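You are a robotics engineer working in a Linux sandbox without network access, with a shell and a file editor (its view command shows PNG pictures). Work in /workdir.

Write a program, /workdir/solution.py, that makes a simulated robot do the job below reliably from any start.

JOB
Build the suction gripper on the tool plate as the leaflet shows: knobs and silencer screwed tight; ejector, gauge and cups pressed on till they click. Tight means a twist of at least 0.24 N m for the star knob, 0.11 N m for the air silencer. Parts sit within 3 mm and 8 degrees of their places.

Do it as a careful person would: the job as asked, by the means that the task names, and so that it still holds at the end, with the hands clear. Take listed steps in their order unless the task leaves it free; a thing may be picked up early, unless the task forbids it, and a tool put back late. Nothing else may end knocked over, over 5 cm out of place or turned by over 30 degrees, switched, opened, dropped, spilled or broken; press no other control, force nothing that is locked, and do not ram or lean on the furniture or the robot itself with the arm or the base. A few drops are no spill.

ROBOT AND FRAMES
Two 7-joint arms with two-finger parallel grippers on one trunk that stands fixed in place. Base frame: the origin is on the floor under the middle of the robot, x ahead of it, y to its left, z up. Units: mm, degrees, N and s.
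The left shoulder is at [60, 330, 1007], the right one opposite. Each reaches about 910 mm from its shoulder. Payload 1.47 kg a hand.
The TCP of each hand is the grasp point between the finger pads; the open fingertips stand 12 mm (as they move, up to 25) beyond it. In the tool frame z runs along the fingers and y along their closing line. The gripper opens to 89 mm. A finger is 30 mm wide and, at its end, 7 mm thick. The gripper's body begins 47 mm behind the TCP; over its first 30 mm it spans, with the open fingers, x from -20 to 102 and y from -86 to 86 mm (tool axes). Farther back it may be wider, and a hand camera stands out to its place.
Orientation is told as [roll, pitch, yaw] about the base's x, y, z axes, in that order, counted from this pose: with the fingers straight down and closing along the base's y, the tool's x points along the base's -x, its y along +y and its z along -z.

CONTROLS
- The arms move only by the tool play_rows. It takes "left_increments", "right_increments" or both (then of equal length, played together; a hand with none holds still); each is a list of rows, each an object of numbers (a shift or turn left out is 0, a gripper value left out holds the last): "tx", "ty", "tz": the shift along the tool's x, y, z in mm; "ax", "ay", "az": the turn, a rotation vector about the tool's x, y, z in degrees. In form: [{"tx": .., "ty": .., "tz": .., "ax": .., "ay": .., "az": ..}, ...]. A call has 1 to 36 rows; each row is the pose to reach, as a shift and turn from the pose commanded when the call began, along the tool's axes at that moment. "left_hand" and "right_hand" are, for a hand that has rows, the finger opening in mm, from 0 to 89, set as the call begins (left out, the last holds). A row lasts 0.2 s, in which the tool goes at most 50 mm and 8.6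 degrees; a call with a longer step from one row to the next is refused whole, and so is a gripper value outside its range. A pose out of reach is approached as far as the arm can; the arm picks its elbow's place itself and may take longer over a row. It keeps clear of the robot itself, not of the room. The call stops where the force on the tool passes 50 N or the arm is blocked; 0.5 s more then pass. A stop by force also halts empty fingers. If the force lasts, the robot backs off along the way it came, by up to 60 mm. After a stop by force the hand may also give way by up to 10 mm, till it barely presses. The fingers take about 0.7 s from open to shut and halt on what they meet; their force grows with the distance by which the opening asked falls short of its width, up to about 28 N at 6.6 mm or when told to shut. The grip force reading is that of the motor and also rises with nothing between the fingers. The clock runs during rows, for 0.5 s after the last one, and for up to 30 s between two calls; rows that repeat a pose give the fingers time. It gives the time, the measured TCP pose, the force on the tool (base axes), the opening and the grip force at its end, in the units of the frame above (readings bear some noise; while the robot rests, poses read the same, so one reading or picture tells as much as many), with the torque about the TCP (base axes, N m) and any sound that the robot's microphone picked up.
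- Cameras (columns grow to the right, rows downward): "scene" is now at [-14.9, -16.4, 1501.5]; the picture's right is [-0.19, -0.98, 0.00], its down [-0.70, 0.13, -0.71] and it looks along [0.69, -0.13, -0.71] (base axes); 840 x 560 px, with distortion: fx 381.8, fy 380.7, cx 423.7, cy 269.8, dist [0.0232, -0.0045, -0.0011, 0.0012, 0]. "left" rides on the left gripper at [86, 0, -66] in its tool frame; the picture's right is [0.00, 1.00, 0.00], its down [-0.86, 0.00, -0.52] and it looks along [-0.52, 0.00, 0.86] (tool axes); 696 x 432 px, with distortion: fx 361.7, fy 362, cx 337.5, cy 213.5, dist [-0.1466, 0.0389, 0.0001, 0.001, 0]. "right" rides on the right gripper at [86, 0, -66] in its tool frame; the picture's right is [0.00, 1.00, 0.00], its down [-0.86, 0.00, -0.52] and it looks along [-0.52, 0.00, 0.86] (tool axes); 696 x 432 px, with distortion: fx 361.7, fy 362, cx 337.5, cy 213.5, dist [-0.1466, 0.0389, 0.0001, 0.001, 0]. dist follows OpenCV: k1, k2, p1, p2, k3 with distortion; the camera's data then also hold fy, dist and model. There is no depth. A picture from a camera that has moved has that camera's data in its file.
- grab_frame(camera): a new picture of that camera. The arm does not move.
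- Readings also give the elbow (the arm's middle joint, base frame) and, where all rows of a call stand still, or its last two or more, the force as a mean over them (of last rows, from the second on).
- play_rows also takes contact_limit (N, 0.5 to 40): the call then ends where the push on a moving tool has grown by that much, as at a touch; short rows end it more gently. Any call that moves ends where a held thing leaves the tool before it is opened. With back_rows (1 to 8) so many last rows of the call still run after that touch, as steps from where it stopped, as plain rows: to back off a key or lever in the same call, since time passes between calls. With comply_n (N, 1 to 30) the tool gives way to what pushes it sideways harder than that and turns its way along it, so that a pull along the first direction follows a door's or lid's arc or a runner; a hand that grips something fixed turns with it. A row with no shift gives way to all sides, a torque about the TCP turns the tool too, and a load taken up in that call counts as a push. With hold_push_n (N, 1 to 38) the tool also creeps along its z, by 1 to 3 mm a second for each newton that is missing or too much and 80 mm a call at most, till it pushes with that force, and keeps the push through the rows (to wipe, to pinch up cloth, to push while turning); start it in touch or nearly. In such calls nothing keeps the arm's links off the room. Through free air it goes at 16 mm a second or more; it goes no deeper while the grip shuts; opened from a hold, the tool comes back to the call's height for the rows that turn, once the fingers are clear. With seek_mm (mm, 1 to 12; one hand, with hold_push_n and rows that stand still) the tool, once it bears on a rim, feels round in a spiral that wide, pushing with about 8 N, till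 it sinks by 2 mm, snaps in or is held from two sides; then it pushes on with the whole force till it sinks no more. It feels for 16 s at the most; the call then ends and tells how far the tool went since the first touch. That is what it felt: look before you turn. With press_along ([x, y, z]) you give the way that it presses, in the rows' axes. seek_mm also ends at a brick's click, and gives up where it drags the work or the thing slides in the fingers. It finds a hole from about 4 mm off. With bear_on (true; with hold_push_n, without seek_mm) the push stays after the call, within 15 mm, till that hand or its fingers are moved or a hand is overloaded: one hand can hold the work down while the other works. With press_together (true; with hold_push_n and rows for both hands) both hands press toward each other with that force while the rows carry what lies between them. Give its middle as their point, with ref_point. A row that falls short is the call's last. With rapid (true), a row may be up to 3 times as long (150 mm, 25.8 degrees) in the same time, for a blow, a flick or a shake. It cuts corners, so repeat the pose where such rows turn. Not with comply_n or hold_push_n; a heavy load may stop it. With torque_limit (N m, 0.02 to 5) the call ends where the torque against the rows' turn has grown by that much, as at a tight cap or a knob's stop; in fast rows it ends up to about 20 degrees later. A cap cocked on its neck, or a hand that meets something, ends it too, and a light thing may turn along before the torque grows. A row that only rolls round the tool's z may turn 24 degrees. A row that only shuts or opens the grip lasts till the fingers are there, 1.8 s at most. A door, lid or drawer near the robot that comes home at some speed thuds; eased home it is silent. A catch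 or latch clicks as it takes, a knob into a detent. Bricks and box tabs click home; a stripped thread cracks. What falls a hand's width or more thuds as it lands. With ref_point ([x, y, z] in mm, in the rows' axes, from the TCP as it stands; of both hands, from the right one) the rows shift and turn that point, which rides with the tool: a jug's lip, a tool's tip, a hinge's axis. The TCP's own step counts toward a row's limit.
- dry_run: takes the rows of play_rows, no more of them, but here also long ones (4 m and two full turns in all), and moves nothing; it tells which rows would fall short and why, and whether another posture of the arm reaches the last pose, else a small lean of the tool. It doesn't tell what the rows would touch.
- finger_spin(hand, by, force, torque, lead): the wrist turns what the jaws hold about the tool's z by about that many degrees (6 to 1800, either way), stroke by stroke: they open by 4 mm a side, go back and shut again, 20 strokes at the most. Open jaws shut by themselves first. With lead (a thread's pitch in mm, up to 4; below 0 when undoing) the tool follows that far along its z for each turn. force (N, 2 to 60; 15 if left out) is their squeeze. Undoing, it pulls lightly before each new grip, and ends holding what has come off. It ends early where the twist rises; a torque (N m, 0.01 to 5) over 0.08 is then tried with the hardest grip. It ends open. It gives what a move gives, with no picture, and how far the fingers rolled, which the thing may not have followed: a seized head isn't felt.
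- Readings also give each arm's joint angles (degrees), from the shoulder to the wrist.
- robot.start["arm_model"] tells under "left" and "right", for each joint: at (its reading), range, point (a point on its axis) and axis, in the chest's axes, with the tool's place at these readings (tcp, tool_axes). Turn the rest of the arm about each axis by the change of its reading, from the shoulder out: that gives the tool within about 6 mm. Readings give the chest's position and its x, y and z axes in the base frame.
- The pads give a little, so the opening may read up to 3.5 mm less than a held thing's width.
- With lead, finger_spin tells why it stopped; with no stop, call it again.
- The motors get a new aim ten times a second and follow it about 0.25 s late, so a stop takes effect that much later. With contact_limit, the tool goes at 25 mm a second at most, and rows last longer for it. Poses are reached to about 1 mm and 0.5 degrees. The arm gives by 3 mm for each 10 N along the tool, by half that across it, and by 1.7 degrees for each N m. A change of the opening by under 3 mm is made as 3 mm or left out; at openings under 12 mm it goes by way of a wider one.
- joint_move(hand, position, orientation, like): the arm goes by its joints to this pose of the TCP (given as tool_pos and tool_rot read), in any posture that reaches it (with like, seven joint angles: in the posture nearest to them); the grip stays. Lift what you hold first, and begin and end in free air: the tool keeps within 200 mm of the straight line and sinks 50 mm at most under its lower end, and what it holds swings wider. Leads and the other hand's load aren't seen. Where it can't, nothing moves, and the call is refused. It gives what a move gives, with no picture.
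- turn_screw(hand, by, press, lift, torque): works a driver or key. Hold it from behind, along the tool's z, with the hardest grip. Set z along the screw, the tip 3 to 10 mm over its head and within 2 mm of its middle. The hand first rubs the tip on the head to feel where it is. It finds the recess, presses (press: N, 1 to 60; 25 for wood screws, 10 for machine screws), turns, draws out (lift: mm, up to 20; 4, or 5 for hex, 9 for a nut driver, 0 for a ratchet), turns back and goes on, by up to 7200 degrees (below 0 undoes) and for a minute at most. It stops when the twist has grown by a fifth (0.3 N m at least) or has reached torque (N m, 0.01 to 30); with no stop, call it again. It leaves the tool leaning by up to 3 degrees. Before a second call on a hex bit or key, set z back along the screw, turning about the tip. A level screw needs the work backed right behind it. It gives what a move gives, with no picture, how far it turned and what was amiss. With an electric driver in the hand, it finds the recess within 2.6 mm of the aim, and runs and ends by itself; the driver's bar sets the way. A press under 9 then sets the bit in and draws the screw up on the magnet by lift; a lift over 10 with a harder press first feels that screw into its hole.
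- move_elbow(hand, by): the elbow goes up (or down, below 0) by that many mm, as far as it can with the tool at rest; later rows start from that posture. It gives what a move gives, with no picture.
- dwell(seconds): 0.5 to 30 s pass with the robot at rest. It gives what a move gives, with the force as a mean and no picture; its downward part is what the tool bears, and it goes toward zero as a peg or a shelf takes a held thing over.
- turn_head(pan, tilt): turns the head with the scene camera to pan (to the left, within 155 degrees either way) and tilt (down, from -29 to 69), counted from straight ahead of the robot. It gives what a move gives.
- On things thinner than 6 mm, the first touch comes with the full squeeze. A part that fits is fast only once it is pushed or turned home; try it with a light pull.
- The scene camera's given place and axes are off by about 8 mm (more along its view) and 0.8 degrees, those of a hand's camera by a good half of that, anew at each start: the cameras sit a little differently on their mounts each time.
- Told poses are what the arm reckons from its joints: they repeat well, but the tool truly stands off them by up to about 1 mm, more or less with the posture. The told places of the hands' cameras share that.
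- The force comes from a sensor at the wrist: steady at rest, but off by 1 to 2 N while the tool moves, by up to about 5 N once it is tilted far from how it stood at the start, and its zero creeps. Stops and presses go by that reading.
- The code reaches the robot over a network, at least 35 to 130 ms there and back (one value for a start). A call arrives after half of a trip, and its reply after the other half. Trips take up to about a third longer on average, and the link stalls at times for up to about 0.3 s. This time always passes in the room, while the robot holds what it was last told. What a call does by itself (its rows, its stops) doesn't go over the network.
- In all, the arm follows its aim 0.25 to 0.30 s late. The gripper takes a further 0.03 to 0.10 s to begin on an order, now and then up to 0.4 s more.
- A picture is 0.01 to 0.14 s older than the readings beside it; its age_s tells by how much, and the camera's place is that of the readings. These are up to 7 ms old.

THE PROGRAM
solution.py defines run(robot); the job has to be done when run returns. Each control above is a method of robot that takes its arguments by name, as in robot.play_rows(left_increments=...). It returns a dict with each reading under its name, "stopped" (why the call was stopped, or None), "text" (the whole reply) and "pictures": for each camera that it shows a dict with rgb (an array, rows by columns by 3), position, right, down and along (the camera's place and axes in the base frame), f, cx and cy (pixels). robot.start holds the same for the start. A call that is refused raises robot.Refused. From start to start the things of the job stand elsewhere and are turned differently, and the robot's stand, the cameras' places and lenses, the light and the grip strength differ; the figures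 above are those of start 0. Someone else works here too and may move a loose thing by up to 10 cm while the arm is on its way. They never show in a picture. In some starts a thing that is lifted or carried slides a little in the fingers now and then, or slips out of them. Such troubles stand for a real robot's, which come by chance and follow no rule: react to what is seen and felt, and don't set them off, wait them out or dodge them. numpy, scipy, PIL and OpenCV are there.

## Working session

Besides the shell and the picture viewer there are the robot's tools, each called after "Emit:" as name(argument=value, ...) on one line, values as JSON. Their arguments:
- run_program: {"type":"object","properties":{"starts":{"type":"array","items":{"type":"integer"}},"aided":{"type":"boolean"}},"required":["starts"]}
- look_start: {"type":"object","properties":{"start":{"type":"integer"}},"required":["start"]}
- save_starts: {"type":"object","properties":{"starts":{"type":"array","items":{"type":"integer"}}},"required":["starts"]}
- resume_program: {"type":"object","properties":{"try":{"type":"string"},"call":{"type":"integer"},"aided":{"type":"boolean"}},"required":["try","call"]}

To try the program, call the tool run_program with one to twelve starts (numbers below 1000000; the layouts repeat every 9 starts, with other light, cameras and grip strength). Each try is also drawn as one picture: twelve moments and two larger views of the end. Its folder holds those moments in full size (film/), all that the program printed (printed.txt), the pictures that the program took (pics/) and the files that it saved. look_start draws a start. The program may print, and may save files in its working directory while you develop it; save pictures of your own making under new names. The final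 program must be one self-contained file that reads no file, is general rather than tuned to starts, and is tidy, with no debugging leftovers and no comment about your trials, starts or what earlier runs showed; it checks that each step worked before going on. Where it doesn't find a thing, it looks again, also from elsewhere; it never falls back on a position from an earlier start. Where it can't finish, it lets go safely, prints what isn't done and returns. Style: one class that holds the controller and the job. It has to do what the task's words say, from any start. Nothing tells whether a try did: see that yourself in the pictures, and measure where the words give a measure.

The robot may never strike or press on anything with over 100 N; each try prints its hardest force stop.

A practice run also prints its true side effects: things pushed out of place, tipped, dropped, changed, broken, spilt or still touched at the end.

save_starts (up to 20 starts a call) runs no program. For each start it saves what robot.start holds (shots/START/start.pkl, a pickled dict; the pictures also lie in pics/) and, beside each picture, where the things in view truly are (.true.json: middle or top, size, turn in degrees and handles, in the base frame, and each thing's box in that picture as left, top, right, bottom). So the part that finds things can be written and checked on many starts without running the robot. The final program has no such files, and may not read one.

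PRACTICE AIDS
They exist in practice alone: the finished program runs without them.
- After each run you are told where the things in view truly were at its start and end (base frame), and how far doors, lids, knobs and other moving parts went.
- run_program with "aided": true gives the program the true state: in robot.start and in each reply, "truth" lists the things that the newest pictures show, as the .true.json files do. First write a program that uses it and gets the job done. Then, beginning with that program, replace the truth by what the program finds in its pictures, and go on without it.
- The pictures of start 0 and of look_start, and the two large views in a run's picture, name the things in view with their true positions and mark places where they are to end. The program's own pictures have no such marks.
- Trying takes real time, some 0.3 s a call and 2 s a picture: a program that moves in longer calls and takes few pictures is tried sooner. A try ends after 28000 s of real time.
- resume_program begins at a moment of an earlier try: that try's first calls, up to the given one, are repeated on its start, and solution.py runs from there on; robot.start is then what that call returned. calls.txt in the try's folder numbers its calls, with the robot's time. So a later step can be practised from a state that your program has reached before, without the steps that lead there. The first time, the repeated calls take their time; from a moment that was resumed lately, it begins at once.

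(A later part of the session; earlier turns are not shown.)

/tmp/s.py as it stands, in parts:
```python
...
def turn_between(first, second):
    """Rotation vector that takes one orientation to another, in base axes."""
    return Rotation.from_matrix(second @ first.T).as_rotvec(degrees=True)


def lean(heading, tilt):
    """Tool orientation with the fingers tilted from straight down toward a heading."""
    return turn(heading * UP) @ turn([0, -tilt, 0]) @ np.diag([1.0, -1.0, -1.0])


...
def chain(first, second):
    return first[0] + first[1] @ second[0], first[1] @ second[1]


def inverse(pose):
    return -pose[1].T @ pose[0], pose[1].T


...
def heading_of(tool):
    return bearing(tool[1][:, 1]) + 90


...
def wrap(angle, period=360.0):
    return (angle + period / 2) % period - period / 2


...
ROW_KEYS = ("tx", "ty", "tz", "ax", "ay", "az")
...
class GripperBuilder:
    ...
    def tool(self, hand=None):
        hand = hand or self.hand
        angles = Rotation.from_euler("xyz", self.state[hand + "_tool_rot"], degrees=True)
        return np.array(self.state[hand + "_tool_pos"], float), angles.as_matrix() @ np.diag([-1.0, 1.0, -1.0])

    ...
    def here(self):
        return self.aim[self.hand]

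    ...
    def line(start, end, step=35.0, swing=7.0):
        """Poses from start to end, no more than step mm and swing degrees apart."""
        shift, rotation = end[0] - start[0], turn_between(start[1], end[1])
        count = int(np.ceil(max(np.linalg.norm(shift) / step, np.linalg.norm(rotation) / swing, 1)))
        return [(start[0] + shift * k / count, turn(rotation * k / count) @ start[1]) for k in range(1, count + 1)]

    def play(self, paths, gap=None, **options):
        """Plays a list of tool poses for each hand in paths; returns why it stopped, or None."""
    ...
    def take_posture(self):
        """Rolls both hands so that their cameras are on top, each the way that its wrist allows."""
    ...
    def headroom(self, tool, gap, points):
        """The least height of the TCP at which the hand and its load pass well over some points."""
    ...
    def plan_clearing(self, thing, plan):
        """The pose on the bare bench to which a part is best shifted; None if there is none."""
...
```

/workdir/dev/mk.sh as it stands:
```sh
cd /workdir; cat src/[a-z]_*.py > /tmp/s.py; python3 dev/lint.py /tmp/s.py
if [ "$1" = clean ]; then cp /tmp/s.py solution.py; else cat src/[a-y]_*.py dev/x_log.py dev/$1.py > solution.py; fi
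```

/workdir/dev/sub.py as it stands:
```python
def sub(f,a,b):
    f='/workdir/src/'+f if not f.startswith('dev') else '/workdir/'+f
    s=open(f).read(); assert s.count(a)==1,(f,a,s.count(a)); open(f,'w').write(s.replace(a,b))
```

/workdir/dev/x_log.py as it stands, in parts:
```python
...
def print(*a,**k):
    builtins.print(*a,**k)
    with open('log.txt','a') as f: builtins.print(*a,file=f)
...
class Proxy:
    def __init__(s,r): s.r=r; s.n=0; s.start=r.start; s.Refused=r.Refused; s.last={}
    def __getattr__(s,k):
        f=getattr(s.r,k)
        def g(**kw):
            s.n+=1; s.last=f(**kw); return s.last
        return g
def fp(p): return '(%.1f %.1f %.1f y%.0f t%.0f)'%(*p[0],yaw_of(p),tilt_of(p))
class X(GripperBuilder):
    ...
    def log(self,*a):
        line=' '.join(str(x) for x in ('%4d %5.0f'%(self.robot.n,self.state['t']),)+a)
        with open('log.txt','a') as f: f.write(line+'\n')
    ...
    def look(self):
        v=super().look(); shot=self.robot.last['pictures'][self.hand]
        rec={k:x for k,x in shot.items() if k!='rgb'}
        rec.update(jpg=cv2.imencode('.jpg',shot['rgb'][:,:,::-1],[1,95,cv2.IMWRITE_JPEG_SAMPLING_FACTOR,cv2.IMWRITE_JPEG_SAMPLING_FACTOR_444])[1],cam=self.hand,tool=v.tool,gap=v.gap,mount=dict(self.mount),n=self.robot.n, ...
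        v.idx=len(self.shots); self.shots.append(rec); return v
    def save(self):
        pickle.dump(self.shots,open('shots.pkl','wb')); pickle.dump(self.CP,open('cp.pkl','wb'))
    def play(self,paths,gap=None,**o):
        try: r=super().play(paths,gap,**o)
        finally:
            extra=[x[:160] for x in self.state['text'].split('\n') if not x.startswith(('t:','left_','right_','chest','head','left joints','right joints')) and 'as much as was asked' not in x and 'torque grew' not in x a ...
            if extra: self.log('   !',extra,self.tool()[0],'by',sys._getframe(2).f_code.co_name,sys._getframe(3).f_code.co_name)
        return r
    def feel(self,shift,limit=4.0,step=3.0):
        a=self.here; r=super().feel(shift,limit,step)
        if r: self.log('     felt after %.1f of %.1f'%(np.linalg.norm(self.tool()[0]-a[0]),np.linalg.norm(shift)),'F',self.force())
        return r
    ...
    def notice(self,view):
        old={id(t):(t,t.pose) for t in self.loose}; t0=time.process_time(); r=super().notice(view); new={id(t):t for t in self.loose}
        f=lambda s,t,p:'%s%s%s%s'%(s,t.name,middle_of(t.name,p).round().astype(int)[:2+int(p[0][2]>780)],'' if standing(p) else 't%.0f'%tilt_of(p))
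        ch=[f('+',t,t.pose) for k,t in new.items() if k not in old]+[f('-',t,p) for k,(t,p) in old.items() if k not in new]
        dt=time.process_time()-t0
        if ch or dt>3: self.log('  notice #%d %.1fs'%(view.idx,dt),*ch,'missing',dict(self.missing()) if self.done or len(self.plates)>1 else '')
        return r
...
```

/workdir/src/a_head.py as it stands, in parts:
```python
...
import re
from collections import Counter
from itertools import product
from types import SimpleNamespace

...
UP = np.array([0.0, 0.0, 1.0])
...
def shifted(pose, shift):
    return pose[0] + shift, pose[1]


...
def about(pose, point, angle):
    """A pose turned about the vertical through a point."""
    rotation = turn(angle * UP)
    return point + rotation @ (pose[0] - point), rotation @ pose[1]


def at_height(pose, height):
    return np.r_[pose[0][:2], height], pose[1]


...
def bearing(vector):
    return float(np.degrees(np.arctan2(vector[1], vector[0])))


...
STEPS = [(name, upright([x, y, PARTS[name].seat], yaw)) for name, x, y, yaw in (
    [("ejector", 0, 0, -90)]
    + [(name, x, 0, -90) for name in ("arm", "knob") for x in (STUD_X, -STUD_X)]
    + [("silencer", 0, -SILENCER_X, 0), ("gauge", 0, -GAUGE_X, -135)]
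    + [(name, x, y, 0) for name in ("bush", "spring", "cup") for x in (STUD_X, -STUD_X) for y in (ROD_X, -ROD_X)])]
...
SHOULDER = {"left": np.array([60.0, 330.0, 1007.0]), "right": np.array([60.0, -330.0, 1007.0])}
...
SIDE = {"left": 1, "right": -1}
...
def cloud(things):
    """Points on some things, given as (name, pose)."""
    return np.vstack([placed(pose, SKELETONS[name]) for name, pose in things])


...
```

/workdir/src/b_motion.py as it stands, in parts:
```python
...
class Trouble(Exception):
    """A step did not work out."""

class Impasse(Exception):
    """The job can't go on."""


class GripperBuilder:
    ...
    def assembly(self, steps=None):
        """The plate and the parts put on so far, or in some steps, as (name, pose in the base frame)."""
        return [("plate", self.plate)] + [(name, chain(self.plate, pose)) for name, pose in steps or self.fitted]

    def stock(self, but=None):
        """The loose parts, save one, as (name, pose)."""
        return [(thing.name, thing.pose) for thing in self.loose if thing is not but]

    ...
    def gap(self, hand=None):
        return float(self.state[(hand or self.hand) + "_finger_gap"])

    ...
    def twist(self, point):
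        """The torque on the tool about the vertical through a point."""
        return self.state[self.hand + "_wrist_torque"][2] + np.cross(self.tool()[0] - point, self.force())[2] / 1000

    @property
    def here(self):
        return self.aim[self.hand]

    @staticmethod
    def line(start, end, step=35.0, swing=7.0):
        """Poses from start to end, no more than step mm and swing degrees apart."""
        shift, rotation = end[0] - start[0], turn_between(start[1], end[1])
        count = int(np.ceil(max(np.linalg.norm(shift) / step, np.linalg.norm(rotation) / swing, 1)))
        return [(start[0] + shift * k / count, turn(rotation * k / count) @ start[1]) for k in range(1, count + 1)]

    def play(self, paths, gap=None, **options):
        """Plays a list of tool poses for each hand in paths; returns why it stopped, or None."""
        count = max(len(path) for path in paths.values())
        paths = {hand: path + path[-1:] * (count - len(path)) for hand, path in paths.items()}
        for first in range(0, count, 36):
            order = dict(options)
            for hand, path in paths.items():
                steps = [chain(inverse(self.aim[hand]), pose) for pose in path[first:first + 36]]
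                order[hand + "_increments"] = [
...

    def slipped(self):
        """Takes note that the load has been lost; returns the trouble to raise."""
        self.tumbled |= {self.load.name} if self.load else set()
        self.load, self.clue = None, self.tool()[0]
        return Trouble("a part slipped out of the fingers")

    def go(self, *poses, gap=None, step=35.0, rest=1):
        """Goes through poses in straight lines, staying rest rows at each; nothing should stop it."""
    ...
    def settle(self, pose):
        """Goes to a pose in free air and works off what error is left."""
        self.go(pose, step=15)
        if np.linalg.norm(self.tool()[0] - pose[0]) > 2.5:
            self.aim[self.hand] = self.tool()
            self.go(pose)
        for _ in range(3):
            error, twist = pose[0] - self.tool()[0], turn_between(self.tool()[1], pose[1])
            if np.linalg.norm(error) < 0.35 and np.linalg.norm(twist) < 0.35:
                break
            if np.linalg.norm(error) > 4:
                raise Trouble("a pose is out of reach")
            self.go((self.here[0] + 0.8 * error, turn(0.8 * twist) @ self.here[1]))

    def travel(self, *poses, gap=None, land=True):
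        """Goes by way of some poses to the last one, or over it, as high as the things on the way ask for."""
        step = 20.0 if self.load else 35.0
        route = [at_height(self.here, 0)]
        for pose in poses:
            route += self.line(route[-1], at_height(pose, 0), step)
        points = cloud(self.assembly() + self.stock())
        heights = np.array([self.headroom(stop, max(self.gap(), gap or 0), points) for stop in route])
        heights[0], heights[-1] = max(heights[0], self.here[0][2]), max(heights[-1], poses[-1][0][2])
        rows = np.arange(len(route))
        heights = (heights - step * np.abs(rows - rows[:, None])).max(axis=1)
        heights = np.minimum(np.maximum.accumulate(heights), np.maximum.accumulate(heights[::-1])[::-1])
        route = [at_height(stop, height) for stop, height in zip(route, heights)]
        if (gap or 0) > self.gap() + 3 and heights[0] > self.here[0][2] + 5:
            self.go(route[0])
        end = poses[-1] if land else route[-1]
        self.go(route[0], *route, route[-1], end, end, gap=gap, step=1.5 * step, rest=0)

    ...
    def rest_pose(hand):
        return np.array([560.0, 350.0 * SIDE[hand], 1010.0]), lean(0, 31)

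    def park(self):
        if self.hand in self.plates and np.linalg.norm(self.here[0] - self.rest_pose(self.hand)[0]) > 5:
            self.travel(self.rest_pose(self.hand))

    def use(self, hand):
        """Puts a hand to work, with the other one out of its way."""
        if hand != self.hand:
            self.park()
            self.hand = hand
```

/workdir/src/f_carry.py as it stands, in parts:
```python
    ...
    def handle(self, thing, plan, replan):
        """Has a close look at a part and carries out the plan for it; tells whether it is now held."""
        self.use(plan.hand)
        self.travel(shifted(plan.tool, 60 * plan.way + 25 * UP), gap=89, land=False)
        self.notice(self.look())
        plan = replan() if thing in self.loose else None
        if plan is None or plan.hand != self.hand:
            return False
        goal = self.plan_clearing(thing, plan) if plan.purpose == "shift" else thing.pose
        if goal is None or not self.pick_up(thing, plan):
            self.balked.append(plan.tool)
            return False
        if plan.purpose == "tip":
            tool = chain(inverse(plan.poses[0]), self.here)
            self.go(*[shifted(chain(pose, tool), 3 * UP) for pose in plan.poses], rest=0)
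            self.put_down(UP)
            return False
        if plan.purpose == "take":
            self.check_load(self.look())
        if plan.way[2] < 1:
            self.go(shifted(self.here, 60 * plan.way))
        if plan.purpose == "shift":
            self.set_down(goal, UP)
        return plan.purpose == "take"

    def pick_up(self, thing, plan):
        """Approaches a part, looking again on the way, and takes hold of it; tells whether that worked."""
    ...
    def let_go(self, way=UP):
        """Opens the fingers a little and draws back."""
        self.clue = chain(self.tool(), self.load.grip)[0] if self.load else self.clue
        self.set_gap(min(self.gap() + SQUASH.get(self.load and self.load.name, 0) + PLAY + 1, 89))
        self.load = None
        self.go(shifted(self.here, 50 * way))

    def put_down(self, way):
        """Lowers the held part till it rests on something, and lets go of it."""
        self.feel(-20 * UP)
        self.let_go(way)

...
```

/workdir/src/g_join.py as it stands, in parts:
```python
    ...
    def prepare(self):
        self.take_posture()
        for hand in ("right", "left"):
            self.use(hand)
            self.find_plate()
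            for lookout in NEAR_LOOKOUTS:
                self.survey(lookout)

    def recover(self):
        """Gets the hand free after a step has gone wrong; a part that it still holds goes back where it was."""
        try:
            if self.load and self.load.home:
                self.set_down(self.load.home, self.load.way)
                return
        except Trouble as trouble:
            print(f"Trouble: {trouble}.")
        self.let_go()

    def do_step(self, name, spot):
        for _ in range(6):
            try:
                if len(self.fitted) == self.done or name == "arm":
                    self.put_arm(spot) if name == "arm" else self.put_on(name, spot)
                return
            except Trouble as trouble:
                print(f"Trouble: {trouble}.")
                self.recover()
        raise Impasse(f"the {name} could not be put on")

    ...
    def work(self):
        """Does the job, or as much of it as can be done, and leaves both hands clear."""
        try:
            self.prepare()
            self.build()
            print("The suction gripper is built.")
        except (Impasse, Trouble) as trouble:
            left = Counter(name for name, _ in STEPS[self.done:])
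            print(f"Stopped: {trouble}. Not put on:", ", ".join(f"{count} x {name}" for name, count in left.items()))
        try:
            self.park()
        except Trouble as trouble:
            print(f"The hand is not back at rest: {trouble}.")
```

```bash
cd /workdir && cat dev/res.sh dev/resume.py; cut -c1-200 runs/026_start3/log.txt | grep -A28 "STEP 4"; python3 - <<'E'
import sys; sys.path.insert(0,'dev')
from sub import sub
sub('dev/x_log.py','''            s.n+=1; s.last=f(**kw); return s.last
''','''            s.n+=1; r=f(**kw)
            if k!='dry_run': s.last=r
            if k!='grab_frame': s.hist.append((s.n,k,kw,{a:b for a,b in r.items() if a not in('pictures','truth')}))
            return r
''')
sub('dev/x_log.py','s.last={}\n','s.last={}; s.hist=[]\n')
sub('dev/x_log.py',"pickle.dump(self.CP,open('cp.pkl','wb'))","pickle.dump(self.CP,open('cp.pkl','wb')); pickle.dump(self.robot.hist,open('hist.pkl','wb'))")
sub('dev/x_log.py',"and 'truth' not in x[:8]]","and 'truth' not in x[:8] and 'stops so far' not in x]")
E
```

```text
# usage: res.sh RUN call  -> builds a solution that resumes there
cd /workdir
cat > dev/resume.py <<F
def run(robot):
    j=X(robot,('$1',$2)); j.prepare=lambda:None
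    try:
        j.work(); j.log('END real %.0f'%(time.time()-j.t0))
    except Exception: print(traceback.format_exc())
    finally: j.save()
F
sed -i 's/; j.prepare=lambda:None/; X.prepare=lambda s:None/' dev/resume.py
sh dev/mk.sh resume; grep -E "^ *$2 .*== cp" runs/$1/log.txt
def run(robot):
    j=X(robot,('020_start0',5))
    try:
        j.build(); j.log('DONE real %.0f'%(time.time()-j.t0))
    except Exception: traceback.print_exc(file=__import__('sys').stdout)
    finally: j.save()
 282   534 STEP 4 knob [-70.   0.  16.]
 284   538   pick knob (543.8 235.0 740.0 y172 t0) left hd -21 tilt 35 room 63.9  #42
 295   551    load #44 [ 0.2 -0.2  0. ] bias 0.8 sup 0.87/108 gap 34.4  true [ 0.2 -0.3 -0. ] tilt 0
 297   556    load #45 [-0. -0. -0.] bias 0.8 sup 0.90/108 gap 34.4  true [ 0.3 -0.1 -0.3] tilt 1
 297   556    measure #45 [-0.  -0.5  0. ] 0.0  hd 8
 302   562      lower [-0.3  0.3  7.6] F [-0.5  0.4  0.1] gap 34.4
 304   566    ! ['left hand out of reach, approached as far as the arm can: row 9 (row 9: joint 7 at its end (1 is at the shoulder); short by 0.0 mm and 6.0 degrees)'] [637.5 -16.2 840.3] by screw_hom
 305   570    ! ['left hand out of reach, approached as far as the arm can: row 13 (row 13: the arm is stretched; short by 2.0 mm and 10.0 degrees)'] [636.7 -19.4 832. ] by screw_home put_on
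 307   574    ! ['left hand out of reach, approached as far as the arm can: row 10 (row 10: joint 7 at its end (1 is at the shoulder); short by 1.0 mm and 9.0 degrees)'] [638.3 -16.5 832.5] by screw_h
 308   578    ! ['left hand out of reach, approached as far as the arm can: row 13 (row 13: the arm is stretched; short by 2.0 mm and 8.0 degrees)'] [635.2 -17.9 832.2] by screw_home put_on
 310   582    ! ['left hand out of reach, approached as far as the arm can: row 10 (row 10: joint 7 at its end (1 is at the shoulder); short by 1.0 mm and 7.0 degrees)'] [637.  -15.2 832.3] by screw_h
 311   586    ! ['left hand out of reach, approached as far as the arm can: row 13 (row 13: the arm is stretched; short by 1.0 mm and 7.0 degrees)'] [634.4 -17.2 832. ] by screw_home put_on
 313   590    ! ['left hand out of reach, approached as far as the arm can: row 10 (row 10: joint 7 at its end (1 is at the shoulder); short by 0.0 mm and 7.0 degrees)'] [636.4 -14.  832.1] by screw_h
 314   594    ! ['left hand out of reach, approached as far as the arm can: row 13 (row 13: the arm is stretched; short by 1.0 mm and 6.0 degrees)'] [634.  -16.9 832.4] by screw_home put_on
 316   598    ! ['left hand out of reach, approached as far as the arm can: row 10 (row 10: joint 7 at its end (1 is at the shoulder); short by 0.0 mm and 6.0 degrees)'] [636.7 -14.5 832.8] by screw_h
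 317   602    ! ['left hand out of reach, approached as far as the arm can: row 13 (row 13: the arm is stretched; short by 1.0 mm and 6.0 degrees)'] [632.9 -16.6 832.3] by screw_home put_on
 319   606    ! ['left hand out of reach, approached as far as the arm can: row 10 (row 10: joint 7 at its end (1 is at the shoulder); short by 0.0 mm and 5.0 degrees)'] [635.6 -12.4 832.8] by screw_h
 320   610    ! ['left hand out of reach, approached as far as the arm can: row 13 (row 13: the arm is stretched; short by 1.0 mm and 5.0 degrees)'] [631.8 -16.3 831.3] by screw_home put_on
 322   614    ! ['left hand out of reach, approached as far as the arm can: row 10 (row 10: joint 7 at its end (1 is at the shoulder); short by 0.0 mm and 5.0 degrees)'] [635.3 -12.4 832.1] by screw_h
 323   618    ! ['left hand out of reach, approached as far as the arm can: row 13 (row 13: the arm is stretched; short by 2.0 mm and 4.0 degrees)'] [628.9 -16.3 829.1] by screw_home put_on
 325   622    ! ['left hand out of reach, approached as far as the arm can: row 10 (row 10: joint 7 at its end (1 is at the shoulder); short by 0.0 mm and 3.0 degrees)'] [633.5  -9.2 829.8] by screw_h
 326   626    ! ['left hand out of reach, approached as far as the arm can: row 13 (row 13: the arm is stretched; short by 1.0 mm and 3.0 degrees)'] [628.5 -16.1 831. ] by screw_home put_on
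 328   630    ! ['left hand out of reach, approached as far as the arm can: row 10 (row 10: joint 7 at its end (1 is at the shoulder); short by 0.0 mm and 3.0 degrees)'] [634.  -10.1 831.7] by screw_h
 354   684    ! ['left hand out of reach, approached as far as the arm can: row 1 (row 1: joint 7 at its end (1 is at the shoulder); short by 0.0 mm and 6.0 degrees)'] [637.6 -16.2 833.1] by screw_hom
 355   688    ! ['left hand out of reach, approached as far as the arm can: row 13 (row 13: the arm is stretched; short by 2.0 mm and 4.0 degrees)'] [634.  -20.1 833.2] by screw_home put_on
 368   703    ! ['left hand out of reach, approached as far as the arm can: row 1 (row 1: joint 7 at its end (1 is at the shoulder); short by 0.0 mm and 3.0 degrees)'] [636.8 -14.4 833.3] by screw_hom
 371   711    ! ['left hand out of reach, approached as far as the arm can: row 10 (row 10: joint 7 at its end (1 is at the shoulder); short by 1.0 mm and 7.0 degrees)'] [636.1 -13.4 833.1] by screw_h
 372   715    ! ['left hand out of reach, approached as far as the arm can: row 13 (row 13: the arm is stretched; short by 1.0 mm and 7.0 degrees)'] [633.  -18.3 833.9] by screw_home put_on
 374   719    ! ['left hand out of reach, approached as far as the arm can: row 10 (row 10: joint 7 at its end (1 is at the shoulder); short by 0.0 mm and 7.0 degrees)'] [636.1 -13.4 833.7] by screw_h
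```

```bash
cd /workdir && cat > dev/x9.py <<'E'
def run(robot):
    j=X(robot)
    R=j.robot
    def J(tag=''):
        j.log(tag,fp(j.tool()),'hd %.0f'%wrap(heading_of(j.tool())),np.round(j.state[j.hand+'_joint angles']).astype(int),np.round(j.state[j.hand+'_elbow']).astype(int))
    def slow(pose,k=3):
        path=j.line(j.here,pose)
        for i in range(0,len(path),k):
            j.play({j.hand:path[i:i+k]}); J()
    def rows(path):
        steps=[chain(inverse(j.here),p) for p in path]
        return [dict(zip(ROW_KEYS,np.r_[s,turn_between(np.eye(3),r)].tolist())) for s,r in steps]
    try:
        j.take_posture(); j.hand='left'; J('rest')
        Z=850
        j.log('A'); slow((np.array([780,-20,Z+60.]),lean(-30,40)))
        j.log('B'); slow((np.array([544,235,Z+0.]),lean(-21,35)))
        j.log('B2'); slow((np.array([544,235,Z-45.]),lean(-21,45)))
        j.log('B3'); slow((np.array([544,235,Z+40.]),lean(-21,45)))
        j.log('C'); slow((np.array([640,-20,Z+40.]),lean(8,45)))
        j.log('D'); slow((np.array([640,-20,Z+40.]),lean(-69,45)))
        j.log('E'); slow((np.array([640,-20,Z+40.]),lean(8,45)))
        j.log('F'); slow((np.array([640,-20,Z+40.]),lean(-69,45)))
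        r=R.dry_run(left_increments=rows(j.line(j.here,(np.array([790,-20,Z+40.]),lean(-69,35))))); j.log(list(r.keys())); j.log(r['text'])
        r=R.dry_run(left_increments=rows(j.line(j.here,(np.array([890,-20,Z+40.]),lean(-69,35))))); j.log(r['text'])
        r=R.dry_run(left_increments=rows(j.line(j.here,(np.array([640,20,Z+60.]),lean(-49,35))))); j.log(r['text'])
        j.play({'left':j.line(j.here,(np.array([890,-20,Z+40.]),lean(-69,35)))}); j.log(j.state['text'],j.state['stopped']); J('short')
        j.aim['left']=j.tool(); j.play({'left':[j.here]*2}); J('again')
        slow((np.array([640,-20,Z+40.]),lean(8,45)))
        for by in (50,100,-100,200):
            j.state=R.move_elbow(hand='left',by=by); J('elbow %d'%by); j.log(j.state['text'].split('\n')[-1])
        j.aim['left']=j.tool()
        slow((np.array([640,-20,Z+140.]),lean(8,45)))
        ang=Rotation.from_matrix(j.here[1]@np.diag([-1.,1,-1])).as_euler('xyz',degrees=True)
        j.state=R.joint_move(hand='left',position=j.here[0].tolist(),orientation=ang.tolist(),like=[30,10,0,120,0,15,0]); J('joint_move'); j.log(j.state['text'])
        j.aim['left']=j.tool()
        slow((np.array([640,100,Z+140.]),lean(8,35)))
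    except Exception: print(traceback.format_exc())
    finally: j.save()
E
sh dev/mk.sh x9 > /dev/null
```

```text
(no output)
```

Emit:
run_program(starts=[3], aided=true)

```text
start 3: the program ran to its end; ended at 68 s after 44 calls; force stops 0; side effects: none; picture: runs/027_start3/film.png
truly, at the start (base frame, mm): cup arm middle [702.0, 125.0, 778.0], turned 12.0 degrees; guide bush middle [535.0, -188.0, 748.0], turned 98.0 degrees; coil spring middle [676.0, -184.0, 753.0], turned 75.0 degrees; guide bush middle [588.0, -189.0, 748.0], turned 64.0 degrees; coil spring middle [532.0, -236.0, 753.0], turned 113.0 degrees; cup arm middle [736.0, 249.0, 778.0], turned 9.0 degrees; guide bush middle [513.0, -282.0, 748.0], turned 71.0 degrees; coil spring middle [564.0, -301.0, 753.0], turned 117.0 degrees; guide bush middle [678.0, -453.0, 748.0], turned 68.0 degrees; coil spring middle [519.0, -382.0, 753.0], turned 54.0 degrees; star knob middle [544.0, 235.0, 751.0], turned 56.0 degrees; suction cup middle [735.0, -236.0, 760.0], turned 92.0 degrees; suction cup middle [704.0, -334.0, 760.0], turned 87.0 degrees; star knob middle [564.0, 421.0, 751.0], turned 114.0 degrees; suction cup middle [738.0, -155.0, 760.0], turned 64.0 degrees; suction cup middle [787.0, -345.0, 760.0], turned 97.0 degrees
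truly, at the end (base frame, mm): cup arm middle [702.0, 125.0, 778.0], turned 12.0 degrees; guide bush middle [535.0, -188.0, 748.0], turned 98.0 degrees; coil spring middle [676.0, -184.0, 753.0], turned 75.0 degrees; guide bush middle [588.0, -189.0, 748.0], turned 64.0 degrees; coil spring middle [532.0, -236.0, 753.0], turned 113.0 degrees; cup arm middle [736.0, 249.0, 778.0], turned 9.0 degrees; guide bush middle [513.0, -282.0, 748.0], turned 71.0 degrees; coil spring middle [564.0, -301.0, 753.0], turned 117.0 degrees; guide bush middle [678.0, -453.0, 748.0], turned 68.0 degrees; coil spring middle [519.0, -382.0, 753.0], turned 54.0 degrees; star knob middle [544.0, 235.0, 751.0], turned 56.0 degrees; suction cup middle [735.0, -236.0, 760.0], turned 92.0 degrees; suction cup middle [704.0, -334.0, 760.0], turned 87.0 degrees; star knob middle [564.0, 421.0, 751.0], turned 114.0 degrees; suction cup middle [738.0, -155.0, 760.0], turned 64.0 degrees; suction cup middle [787.0, -345.0, 760.0], turned 97.0 degrees
```

```bash
cd /workdir && cut -c1-330 runs/027_start3/log.txt
```

```text
   1     6 rest (560.6 349.8 1009.9 y-0 t149) hd 0 [  6 -14  -8 137  -2  26  -1] [  39  340 1304]
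   1     6 A
   2     8  (611.0 264.0 987.1 y-7 t147) hd -7 [ 11  -3  -4 131   1  19  -1] [  99  326 1302]
   3     9  (661.1 178.9 963.6 y-13 t145) hd -14 [ 14  11   0 120   1  14  -1] [ 162  304 1285]
   4    11  (712.5 94.4 940.4 y-21 t143) hd -21 [ 17  25   3 105   0  13  -2] [ 223  277 1250]
   5    13  (762.5 8.8 916.9 y-28 t141) hd -28 [20 41  5 84 -1 16 -4] [ 277  245 1192]
   6    14  (780.2 -18.7 911.1 y-30 t140) hd -30 [22 48  6 74 -2 19 -5] [ 293  233 1165]
   6    14 B
   7    16  (715.8 48.4 893.6 y-28 t141) hd -28 [ 16  33   8 102   0   7  -6] [ 253  267 1224]
   8    17  (651.3 118.4 876.6 y-25 t142) hd -25 [  7  22  13 123   2  -2 -10] [ 214  300 1260]
   9    18  (586.8 188.3 860.8 y-23 t144) hd -23 [-17  14  31 140   3  -7 -14] [ 175  336 1281]
  10    20  (544.4 233.6 850.1 y-21 t145) hd -21 [-45  10  53 150  -2 -10 -13] [ 149  359 1290]
  10    20 B2
  11    21  (544.1 233.9 805.4 y-21 t135) hd -21 [-32  27  41 153   2 -37 -25] [ 221  392 1249]
  11    21 B3
  12    23  (544.3 234.9 889.8 y-21 t135) hd -21 [-63   8  65 154 -24 -21   4] [ 130  363 1294]
  12    23 C
  13    24  (580.4 138.6 890.5 y-11 t135) hd -11 [ 10  15  26 135  62 -25 -46] [ 177  287 1277]
  14    25  (616.0 43.5 890.2 y1 t135) hd 1 [ 25  37  25  96  99 -43 -76] [ 244  218 1212]
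  15    27  (640.0 -20.1 890.6 y8 t135) hd 8 [ 33  58  28  59 105 -59 -90] [ 273  160 1125]
  15    27 D
  16    28  (639.7 -20.5 890.7 y-13 t135) hd -13 [ 24  43  30  85  99 -38 -93] [ 263  211 1189]
  17    31  (638.8 -21.6 889.8 y-34 t135) hd -34 [   7   40   42   91  105  -24 -120] [ 273  267 1205]
  18    32  (638.8 -22.9 890.6 y-55 t135) hd -55 [ -12   62   74   79  114  -37 -172] [ 331  336 1130]
  19    34    ! ['left hand out of reach, approached as far as the arm can: row 2 (row 2: joint 7 at its end (1 is at the shoulder); short by 0.0 mm and 9.0 degrees)'] [639.9 -20.  890. ] by run <module>
  19    34  (639.9 -20.0 890.0 y-60 t135) hd -60 [ -13   85  102   76   89  -58 -176] [ 355  344 1042]
  19    34 E
  20    35  (639.3 -20.5 890.1 y-38 t135) hd -39 [ -12   80   94   90   69  -60 -133] [ 352  341 1063]
  21    36  (639.8 -19.7 890.3 y-18 t135) hd -18 [  -2   78   88   86   60  -72 -107] [ 349  290 1068]
  22    38  (639.5 -20.2 889.8 y3 t135) hd 3 [ 13  79  84  65  58 -83 -96] [ 329  213 1058]
  23    39  (638.1 -20.9 891.1 y17 t135) hd 17 [  37   81   73   23   65  -81 -101] [ 263  114 1039]
  23    39 F
  24    41  (639.6 -20.1 890.6 y-3 t135) hd -4 [  8  73  79  75  64 -76 -95] [ 334  241 1081]
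  25    42  (638.5 -20.4 891.1 y-25 t135) hd -25 [  -6   72   84   90   66  -63 -111] [ 345  310 1092]
  26    43  (639.3 -20.2 889.8 y-46 t135) hd -46 [ -14   74   89   88   81  -51 -143] [ 346  350 1087]
  27    44  (639.4 -20.5 890.3 y-60 t135) hd -60 [ -13   83   99   76   92  -56 -176] [ 354  346 1050]
  28    44 ['stopped', 'text', 'left hand would fall short', 'truth', 'pictures']
  28    44 left hand would fall short: row 1, 2, 3, 4, 5 (row 1: joint 7 at its end (1 is at the shoulder); short by 30.0 mm and 2.0 degrees; another posture of the arm reaches the last pose)
  29    44 left hand would fall short: row 1, 2, 3, 4, 5, 6, 7, 8 (row 1: joint 7 at its end (1 is at the shoulder); short by 31.0 mm and 1.0 degrees; no clear posture reaches the last pose from here)
  30    44 every row is in reach
  31    46    ! ['left hand out of reach, approached as far as the arm can: row 1 (row 1: joint 7 at its end (1 is at the shoulder); short by 31.0 mm and 1.0 degrees)'] [639.7 -20.2 889.9] by <module> _run_code
  31    46 t: 45.5
left_tool_pos: [639.7, -20.2, 889.9]
left_tool_rot: [-0.1, 44.9, 120.2]
left_ft_force: [-0.4, -0.4, 1.1]
left_wrist_torque: [0.14, 0.02, 0.06]
left_finger_gap: 88.8
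left_grip_force: 0.1
left_joint angles: [-13.3, 83.1, 99.0, 75.6, 91.5, -55.5, -175.8]
left_elbow: [354.0, 345.8, 1050.0]
left hand out of reach, approached as far as the arm can: row 1 (row 1: joint 7 at its end (1 is at the shoulder); short by 31.0 mm and 1.0 degrees)
right_tool_pos: [559.7, -350.0, 1010.0]
right_tool_rot: [-0.1, 31.1, -180.0]
right_ft_force: [-0.3, -0.1, 0.1]
right_wrist_torque: [0.01, -0.04, 0.03]
right_finger_gap: 88.8
right_grip_force: 0.0
right_joint angles: [30.7, -16.9, -32.7, 137.0, -16.1, 26.9, 9.0]
right_elbow: [37.1, -376.1, 1300.0]
left joints allow a turn about the tool's z of: [0.0, -360.0]
chest position: [0.0, -0.2, 1006.9]
chest axes: [[1.0, 0.0, 0.0], [0.0, 1.0, 0.0], [0.0, 0.0, 1.0]]
head pan, tilt: [0.9, 47.8] None
  31    46 short (639.7 -20.2 889.9 y-60 t135) hd -60 [ -13   83   99   76   92  -56 -176] [ 354  346 1050]
  32    47 again (639.7 -20.2 889.9 y-60 t135) hd -60 [ -13   83   99   76   92  -56 -176] [ 354  346 1050]
  33    48  (639.4 -19.7 889.6 y-39 t135) hd -39 [ -13   78   92   90   71  -58 -133] [ 350  343 1072]
  34    49  (639.6 -19.9 890.0 y-19 t135) hd -19 [  -3   76   87   86   62  -70 -108] [ 348  293 1073]
  35    51  (639.2 -20.0 889.9 y2 t135) hd 1 [ 11  77  81  69  61 -81 -95] [ 331  223 1067]
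  36    52  (640.0 -19.4 890.4 y8 t135) hd 8 [ 18  78  79  59  61 -83 -93] [ 319  194 1061]
  37    53 elbow 50 (639.9 -20.0 890.3 y8 t135) hd 8 [ 24  64  51  60  86 -69 -88] [ 297  180 1106]
  37    53 head pan, tilt: [0.9, 47.8]
  38    55 elbow 100 (640.0 -19.5 889.8 y8 t135) hd 8 [ 41  55  12  59 120 -53 -94] [ 257  145 1132]
  38    55 head pan, tilt: [0.9, 47.8]
  39    57 elbow -100 (640.2 -19.5 890.2 y8 t135) hd 8 [ 18  84  93  57  49 -88 -99] [ 322  191 1038]
  39    57 head pan, tilt: [0.9, 47.8]
  40    59 elbow 200 (640.1 -19.9 890.3 y8 t135) hd 8 [ 39  56  16  59 116 -54 -92] [ 261  149 1131]
  40    59 head pan, tilt: [0.9, 47.8]
  41    60  (639.8 -19.5 989.2 y8 t135) hd 8 [  38   58   24   36  118  -68 -111] [ 263  144 1120]
  42    65 joint_move (639.9 -19.9 990.5 y8 t135) hd 8 [ 83  32 -54 102 -15  27  60] [ 125  157 1240]
  42    65 t: 64.6
left_tool_pos: [639.9, -19.9, 990.5]
left_tool_rot: [0.1, 45.2, -171.8]
left_ft_force: [0.8, -0.4, -0.9]
left_wrist_torque: [0.06, -0.02, 0.06]
left_finger_gap: 88.8
left_grip_force: 0.0
left_joint angles: [82.7, 31.8, -54.4, 101.7, -15.2, 26.6, 60.3]
left_elbow: [125.1, 157.1, 1240.1]
right_tool_pos: [559.7, -350.0, 1010.0]
right_tool_rot: [-0.1, 31.1, -180.0]
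right_ft_force: [-0.3, -0.3, 0.0]
right_wrist_torque: [0.04, -0.06, 0.03]
right_finger_gap: 88.8
right_grip_force: 0.0
right_joint angles: [30.7, -16.9, -32.7, 137.0, -16.0, 26.9, 9.0]
right_elbow: [37.1, -376.1, 1300.0]
chest position: [0.0, -0.2, 1006.9]
chest axes: [[1.0, 0.0, 0.0], [0.0, 1.0, 0.0], [0.0, 0.0, 1.0]]
head pan, tilt: [0.9, 47.8]
  43    67  (639.9 68.9 990.0 y8 t143) hd 8 [ 76  20 -52 110 -14  28  48] [ 132  212 1271]
  44    68  (640.7 100.0 989.7 y8 t145) hd 8 [ 72  17 -51 112 -12  28  44] [ 134  230 1277]
```

```bash
cd /workdir && python3 - <<'E'
import sys; sys.path.insert(0,'dev')
from sub import sub
f='b_motion.py'
s=open('src/'+f).read()
a=s.index('    def play(self, paths'); b=s.index('    def slipped(self)')
s=s[:a]+'''    def rows(self, hand, path):
        steps = [chain(inverse(self.aim[hand]), pose) for pose in path]
        return [dict(zip(ROW_KEYS, np.r_[shift, turn_between(np.eye(3), rotation)].tolist()))
                for shift, rotation in steps]

    def call(self, control, **order):
        try:
            return getattr(self.robot, control)(**order)
        except self.robot.Refused as refusal:
            raise Trouble(f"a move was refused ({refusal})") from refusal

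    def play(self, paths, gap=None, **options):
        """Plays a list of tool poses for each hand in paths; returns why it stopped, or None."""
        count = max(len(path) for path in paths.values())
        paths = {hand: path + path[-1:] * (count - len(path)) for hand, path in paths.items()}
        if gap is not None:
            options.update({hand + "_hand": float(gap) for hand in paths})
        for first in range(0, count, 36):
            rows = {hand + "_increments": self.rows(hand, path[first:first + 36]) for hand, path in paths.items()}
            self.state = self.call("play_rows", **rows, **options)
            self.clicked = self.clicked or bool(re.search("heard:.*(snap|click)", self.state["text"]))
            stopped, short = self.state["stopped"], "hand out of reach" in self.state["text"]
            for hand, path in paths.items():
                start, end, tool = self.aim[hand], path[first:first + 36][-1], self.tool(hand)
                way = end[0] - start[0]
                if stopped and "row's line" in stopped and np.allclose(start[1], end[1], atol=1e-3):
                    self.aim[hand] = shifted(start, way * (way @ (tool[0] - start[0])) / max(way @ way, 1e-9))
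                else:
                    self.aim[hand] = tool if stopped or short else end
            if stopped and "left the tool" in stopped:
                raise self.slipped()
            if short:
                raise OutOfReach("a pose is out of reach")
            if stopped:
                return stopped
        return None

'''+s[b:]
a=s.index('    def travel(self'); b=s.index('    @staticmethod\n    def rest_pose')
s=s[:a]+'''    def route(self, poses, gap, land):
        """Steps by way of some poses to the last one, or over it, as high as the things on the way ask for."""
        step = 20.0 if self.load else 35.0
        stops = [at_height(self.here, 0)]
        for pose in poses:
            stops += self.line(stops[-1], at_height(pose, 0), step)
        points = cloud(self.assembly() + self.stock())
        heights = np.array([self.headroom(stop, max(self.gap(), gap or 0), points) for stop in stops])
        heights[0], heights[-1] = max(heights[0], self.here[0][2]), max(heights[-1], poses[-1][0][2])
        rows = np.arange(len(stops))
        heights = (heights - step * np.abs(rows - rows[:, None])).max(axis=1)
        heights = np.minimum(np.maximum.accumulate(heights), np.maximum.accumulate(heights[::-1])[::-1])
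        stops = [at_height(stop, height) for stop, height in zip(stops, heights)]
        return stops + [stops[-1], poses[-1] if land else stops[-1]]

    def feasible(self, path):
        """Whether the arm can follow some poses from its present posture."""
        rows = self.rows(self.hand, path[::-1][::1 + len(path) // 37][::-1])
        return "fall short" not in self.call("dry_run", **{self.hand + "_increments": rows})["text"]

    def wrung(self):
        """Whether the wrist has wound itself into a posture in which little is within reach."""
        roll, bend = self.state[self.hand + "_joint angles"][4:6]
        return abs(roll) > 85 or bend < -45

    def travel(self, *poses, gap=None, land=True):
        """Follows a route, and sets the arm's posture anew where it stands in the way of that."""
        for last_try in (False, True):
            route = self.route(poses, gap, land)
            if last_try or self.feasible(route):
                if (gap or 0) > self.gap() + 3 and route[0][0][2] > self.here[0][2] + 5:
                    self.go(route[0])
                self.go(route[0], *route, route[-1], gap=gap, step=30 if self.load else 50, rest=0)
                if last_try or not self.wrung():
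                    return
            self.unwind(poses[-1])
            poses = poses[-1:]

    def unwind(self, goal):
        """Draws up and back into free air, and swings from there to a point high up before a goal."""
        position, high = self.here[0], self.bench + 260
        square = about(self.here, position, bearing(position - SHOULDER[self.hand]) - heading_of(self.here))
        for pose in (shifted(self.here, 50 * UP), at_height(square, max(position[2] + 50, high - 80)),
                     (np.r_[min(position[0], 600), position[1], high], square[1])):
            with suppress(OutOfReach):
                self.go(pose, step=25)
        if self.here[0][2] < high - 80:
            raise OutOfReach("the arm can't get clear")
        self.swing((np.r_[min(goal[0][0], 620), goal[0][1], high], goal[1]))

    def swing(self, pose):
        """Goes to a pose in free air by the arm's joints, which end near the middles of their ranges."""
        angles = Rotation.from_matrix(pose[1] @ np.diag([-1.0, 1.0, -1.0])).as_euler("xyz", degrees=True)
        like = [-SIDE[self.hand] * bearing(pose[0] - SHOULDER[self.hand]), 0, 0, 125, 0, 25, 0]
        self.state = self.call("joint_move", hand=self.hand, position=pose[0].tolist(), orientation=angles.tolist(),
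                               like=like)
        self.aim[self.hand] = self.tool() if self.state["stopped"] else pose
        if self.load and self.gap() < self.load.gap - 4:
            raise self.slipped()

'''+s[b:]
s=s.replace('''            if np.linalg.norm(error) > 4:
                raise Trouble("a pose is out of reach")
''','''            if np.linalg.norm(error) > 4:
                raise Trouble("the hand is held off its pose")
''')
s=s.replace('''class Impasse(Exception):''','''class Impasse(Exception):''')
open('src/'+f,'w').write(s)
sub('a_head.py','''class Impasse(Exception):''','''class OutOfReach(Trouble):
    """The arm fell short of a pose."""


class Impasse(Exception):''') if 'class Impasse' in open('src/a_head.py').read() else sub('b_motion.py','''class Impasse(Exception):''','''class OutOfReach(Trouble):
    """The arm fell short of a pose."""


class Impasse(Exception):''')
sub('a_head.py','from collections import Counter\n','from collections import Counter\nfrom contextlib import suppress\n')
sub('g_join.py','''        self.take_posture()
        for hand in ("right", "left"):
''','''        for self.hand in SIDE:
            self.swing(self.rest_pose(self.hand))
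        for hand in ("right", "left"):
''')
sub('g_join.py','''        for _ in range(6):
            try:
                if len(self.fitted)''','''        for attempt in range(6):
            try:
                if attempt:
                    self.recover()
                if len(self.fitted)''')
sub('g_join.py','''                print(f"Trouble: {trouble}.")
                self.recover()
        raise''','''                print(f"Trouble: {trouble}.")
        raise''')
sub('g_join.py','''        try:
            self.park()
''','''        try:
            if self.done < len(STEPS):
                self.recover()
            self.park()
''')
sub('f_carry.py','''        self.feel(-20 * UP)
        self.let_go(way)''','''        for reach in (20, 10):
            self.feel(-reach * UP)
        self.let_go(way)''')
sub('f_carry.py','''        self.use(plan.hand)
        self.travel(shifted(plan.tool, 60 * plan.way + 25 * UP), gap=89, land=False)
        self.notice(self.look())
        plan = replan() if thing in self.loose else None
        if plan is None or plan.hand != self.hand:
            return False
        goal = self.plan_clearing(thing, plan) if plan.purpose == "shift" else thing.pose
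        if goal is None or not self.pick_up(thing, plan):
            self.balked.append(plan.tool)
            return False
''','''        self.use(plan.hand)
        try:
            self.travel(shifted(plan.tool, 60 * plan.way + 25 * UP), gap=89, land=False)
            self.notice(self.look())
            fresh = replan() if thing in self.loose else None
            if fresh is None or fresh.hand != self.hand:
                return False
            plan = fresh
            goal = self.plan_clearing(thing, plan) if plan.purpose == "shift" else thing.pose
            held = goal is not None and self.pick_up(thing, plan)
        except OutOfReach:
            held = False
        if not held:
            self.balked.append(plan.tool)
            return False
''')
sub('dev/x_log.py','''    def feel(self''','''    def swing(self,pose):
        a=np.round(self.state[self.hand+'_joint angles']).astype(int); p=self.here[0]
        try: return super().swing(pose)
        finally: self.log('   SWING',self.hand,a,np.round(self.state[self.hand+'_joint angles']).astype(int),p,self.tool()[0],self.state['stopped'],'by',sys._getframe(3).f_code.co_name)
    def feel(self''')
E
grep -n "travel(" src/*.py; sh dev/mk.sh full; python3 dev/v.py 026_start5 "[22]" 1 1.3
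```

```text
src/b_motion.py:186:    def travel(self, *poses, gap=None, land=True):
src/b_motion.py:227:            self.travel(self.rest_pose(self.hand))
src/e_find.py:65:        self.travel(tool, gap=89, land=False)
src/e_find.py:72:            self.travel(pose, gap=89, land=False)
src/f_carry.py:35:            self.travel(shifted(plan.tool, 60 * plan.way + 25 * UP), gap=89, land=False)
src/f_carry.py:65:        self.travel(above, gap=plan.width + PLAY)
src/f_carry.py:126:        self.travel(*[shifted(self.here, (-beyond, 0, 0))] * int(beyond > 0), goal)
src/f_carry.py:148:        self.travel(shifted(tool, 10 * UP + 60 * (way[2] < 1) * way))
src/g_join.py:117:        self.travel(shifted(chain(pose, inverse(grip)), 45 * UP), gap=part.width + PLAY + 4)
src/g_join.py:152:                self.travel((rod[0] + offset + 55 * UP, rotation), gap=30)
unused globals ['PIN_TOP', '_', 'lobe', 'skeleton']
long 155 for piece in ((rings((r, EJECTOR_TOP), (r, top), x
long 180 (rings((9.9, 0)), "yellow", "sole"), (rings((4.6, 
long 299 for wide, thick, front, back in ((15, 7, 0, 18), (
long 586 return np.linalg.norm(flat) < 1.3 and np.all(np.ab
long 935 return float(min(np.max([low[0] - x, x - high[0], 
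long 966 free = np.all([placed(pose, corners)[..., 2].min(a
```

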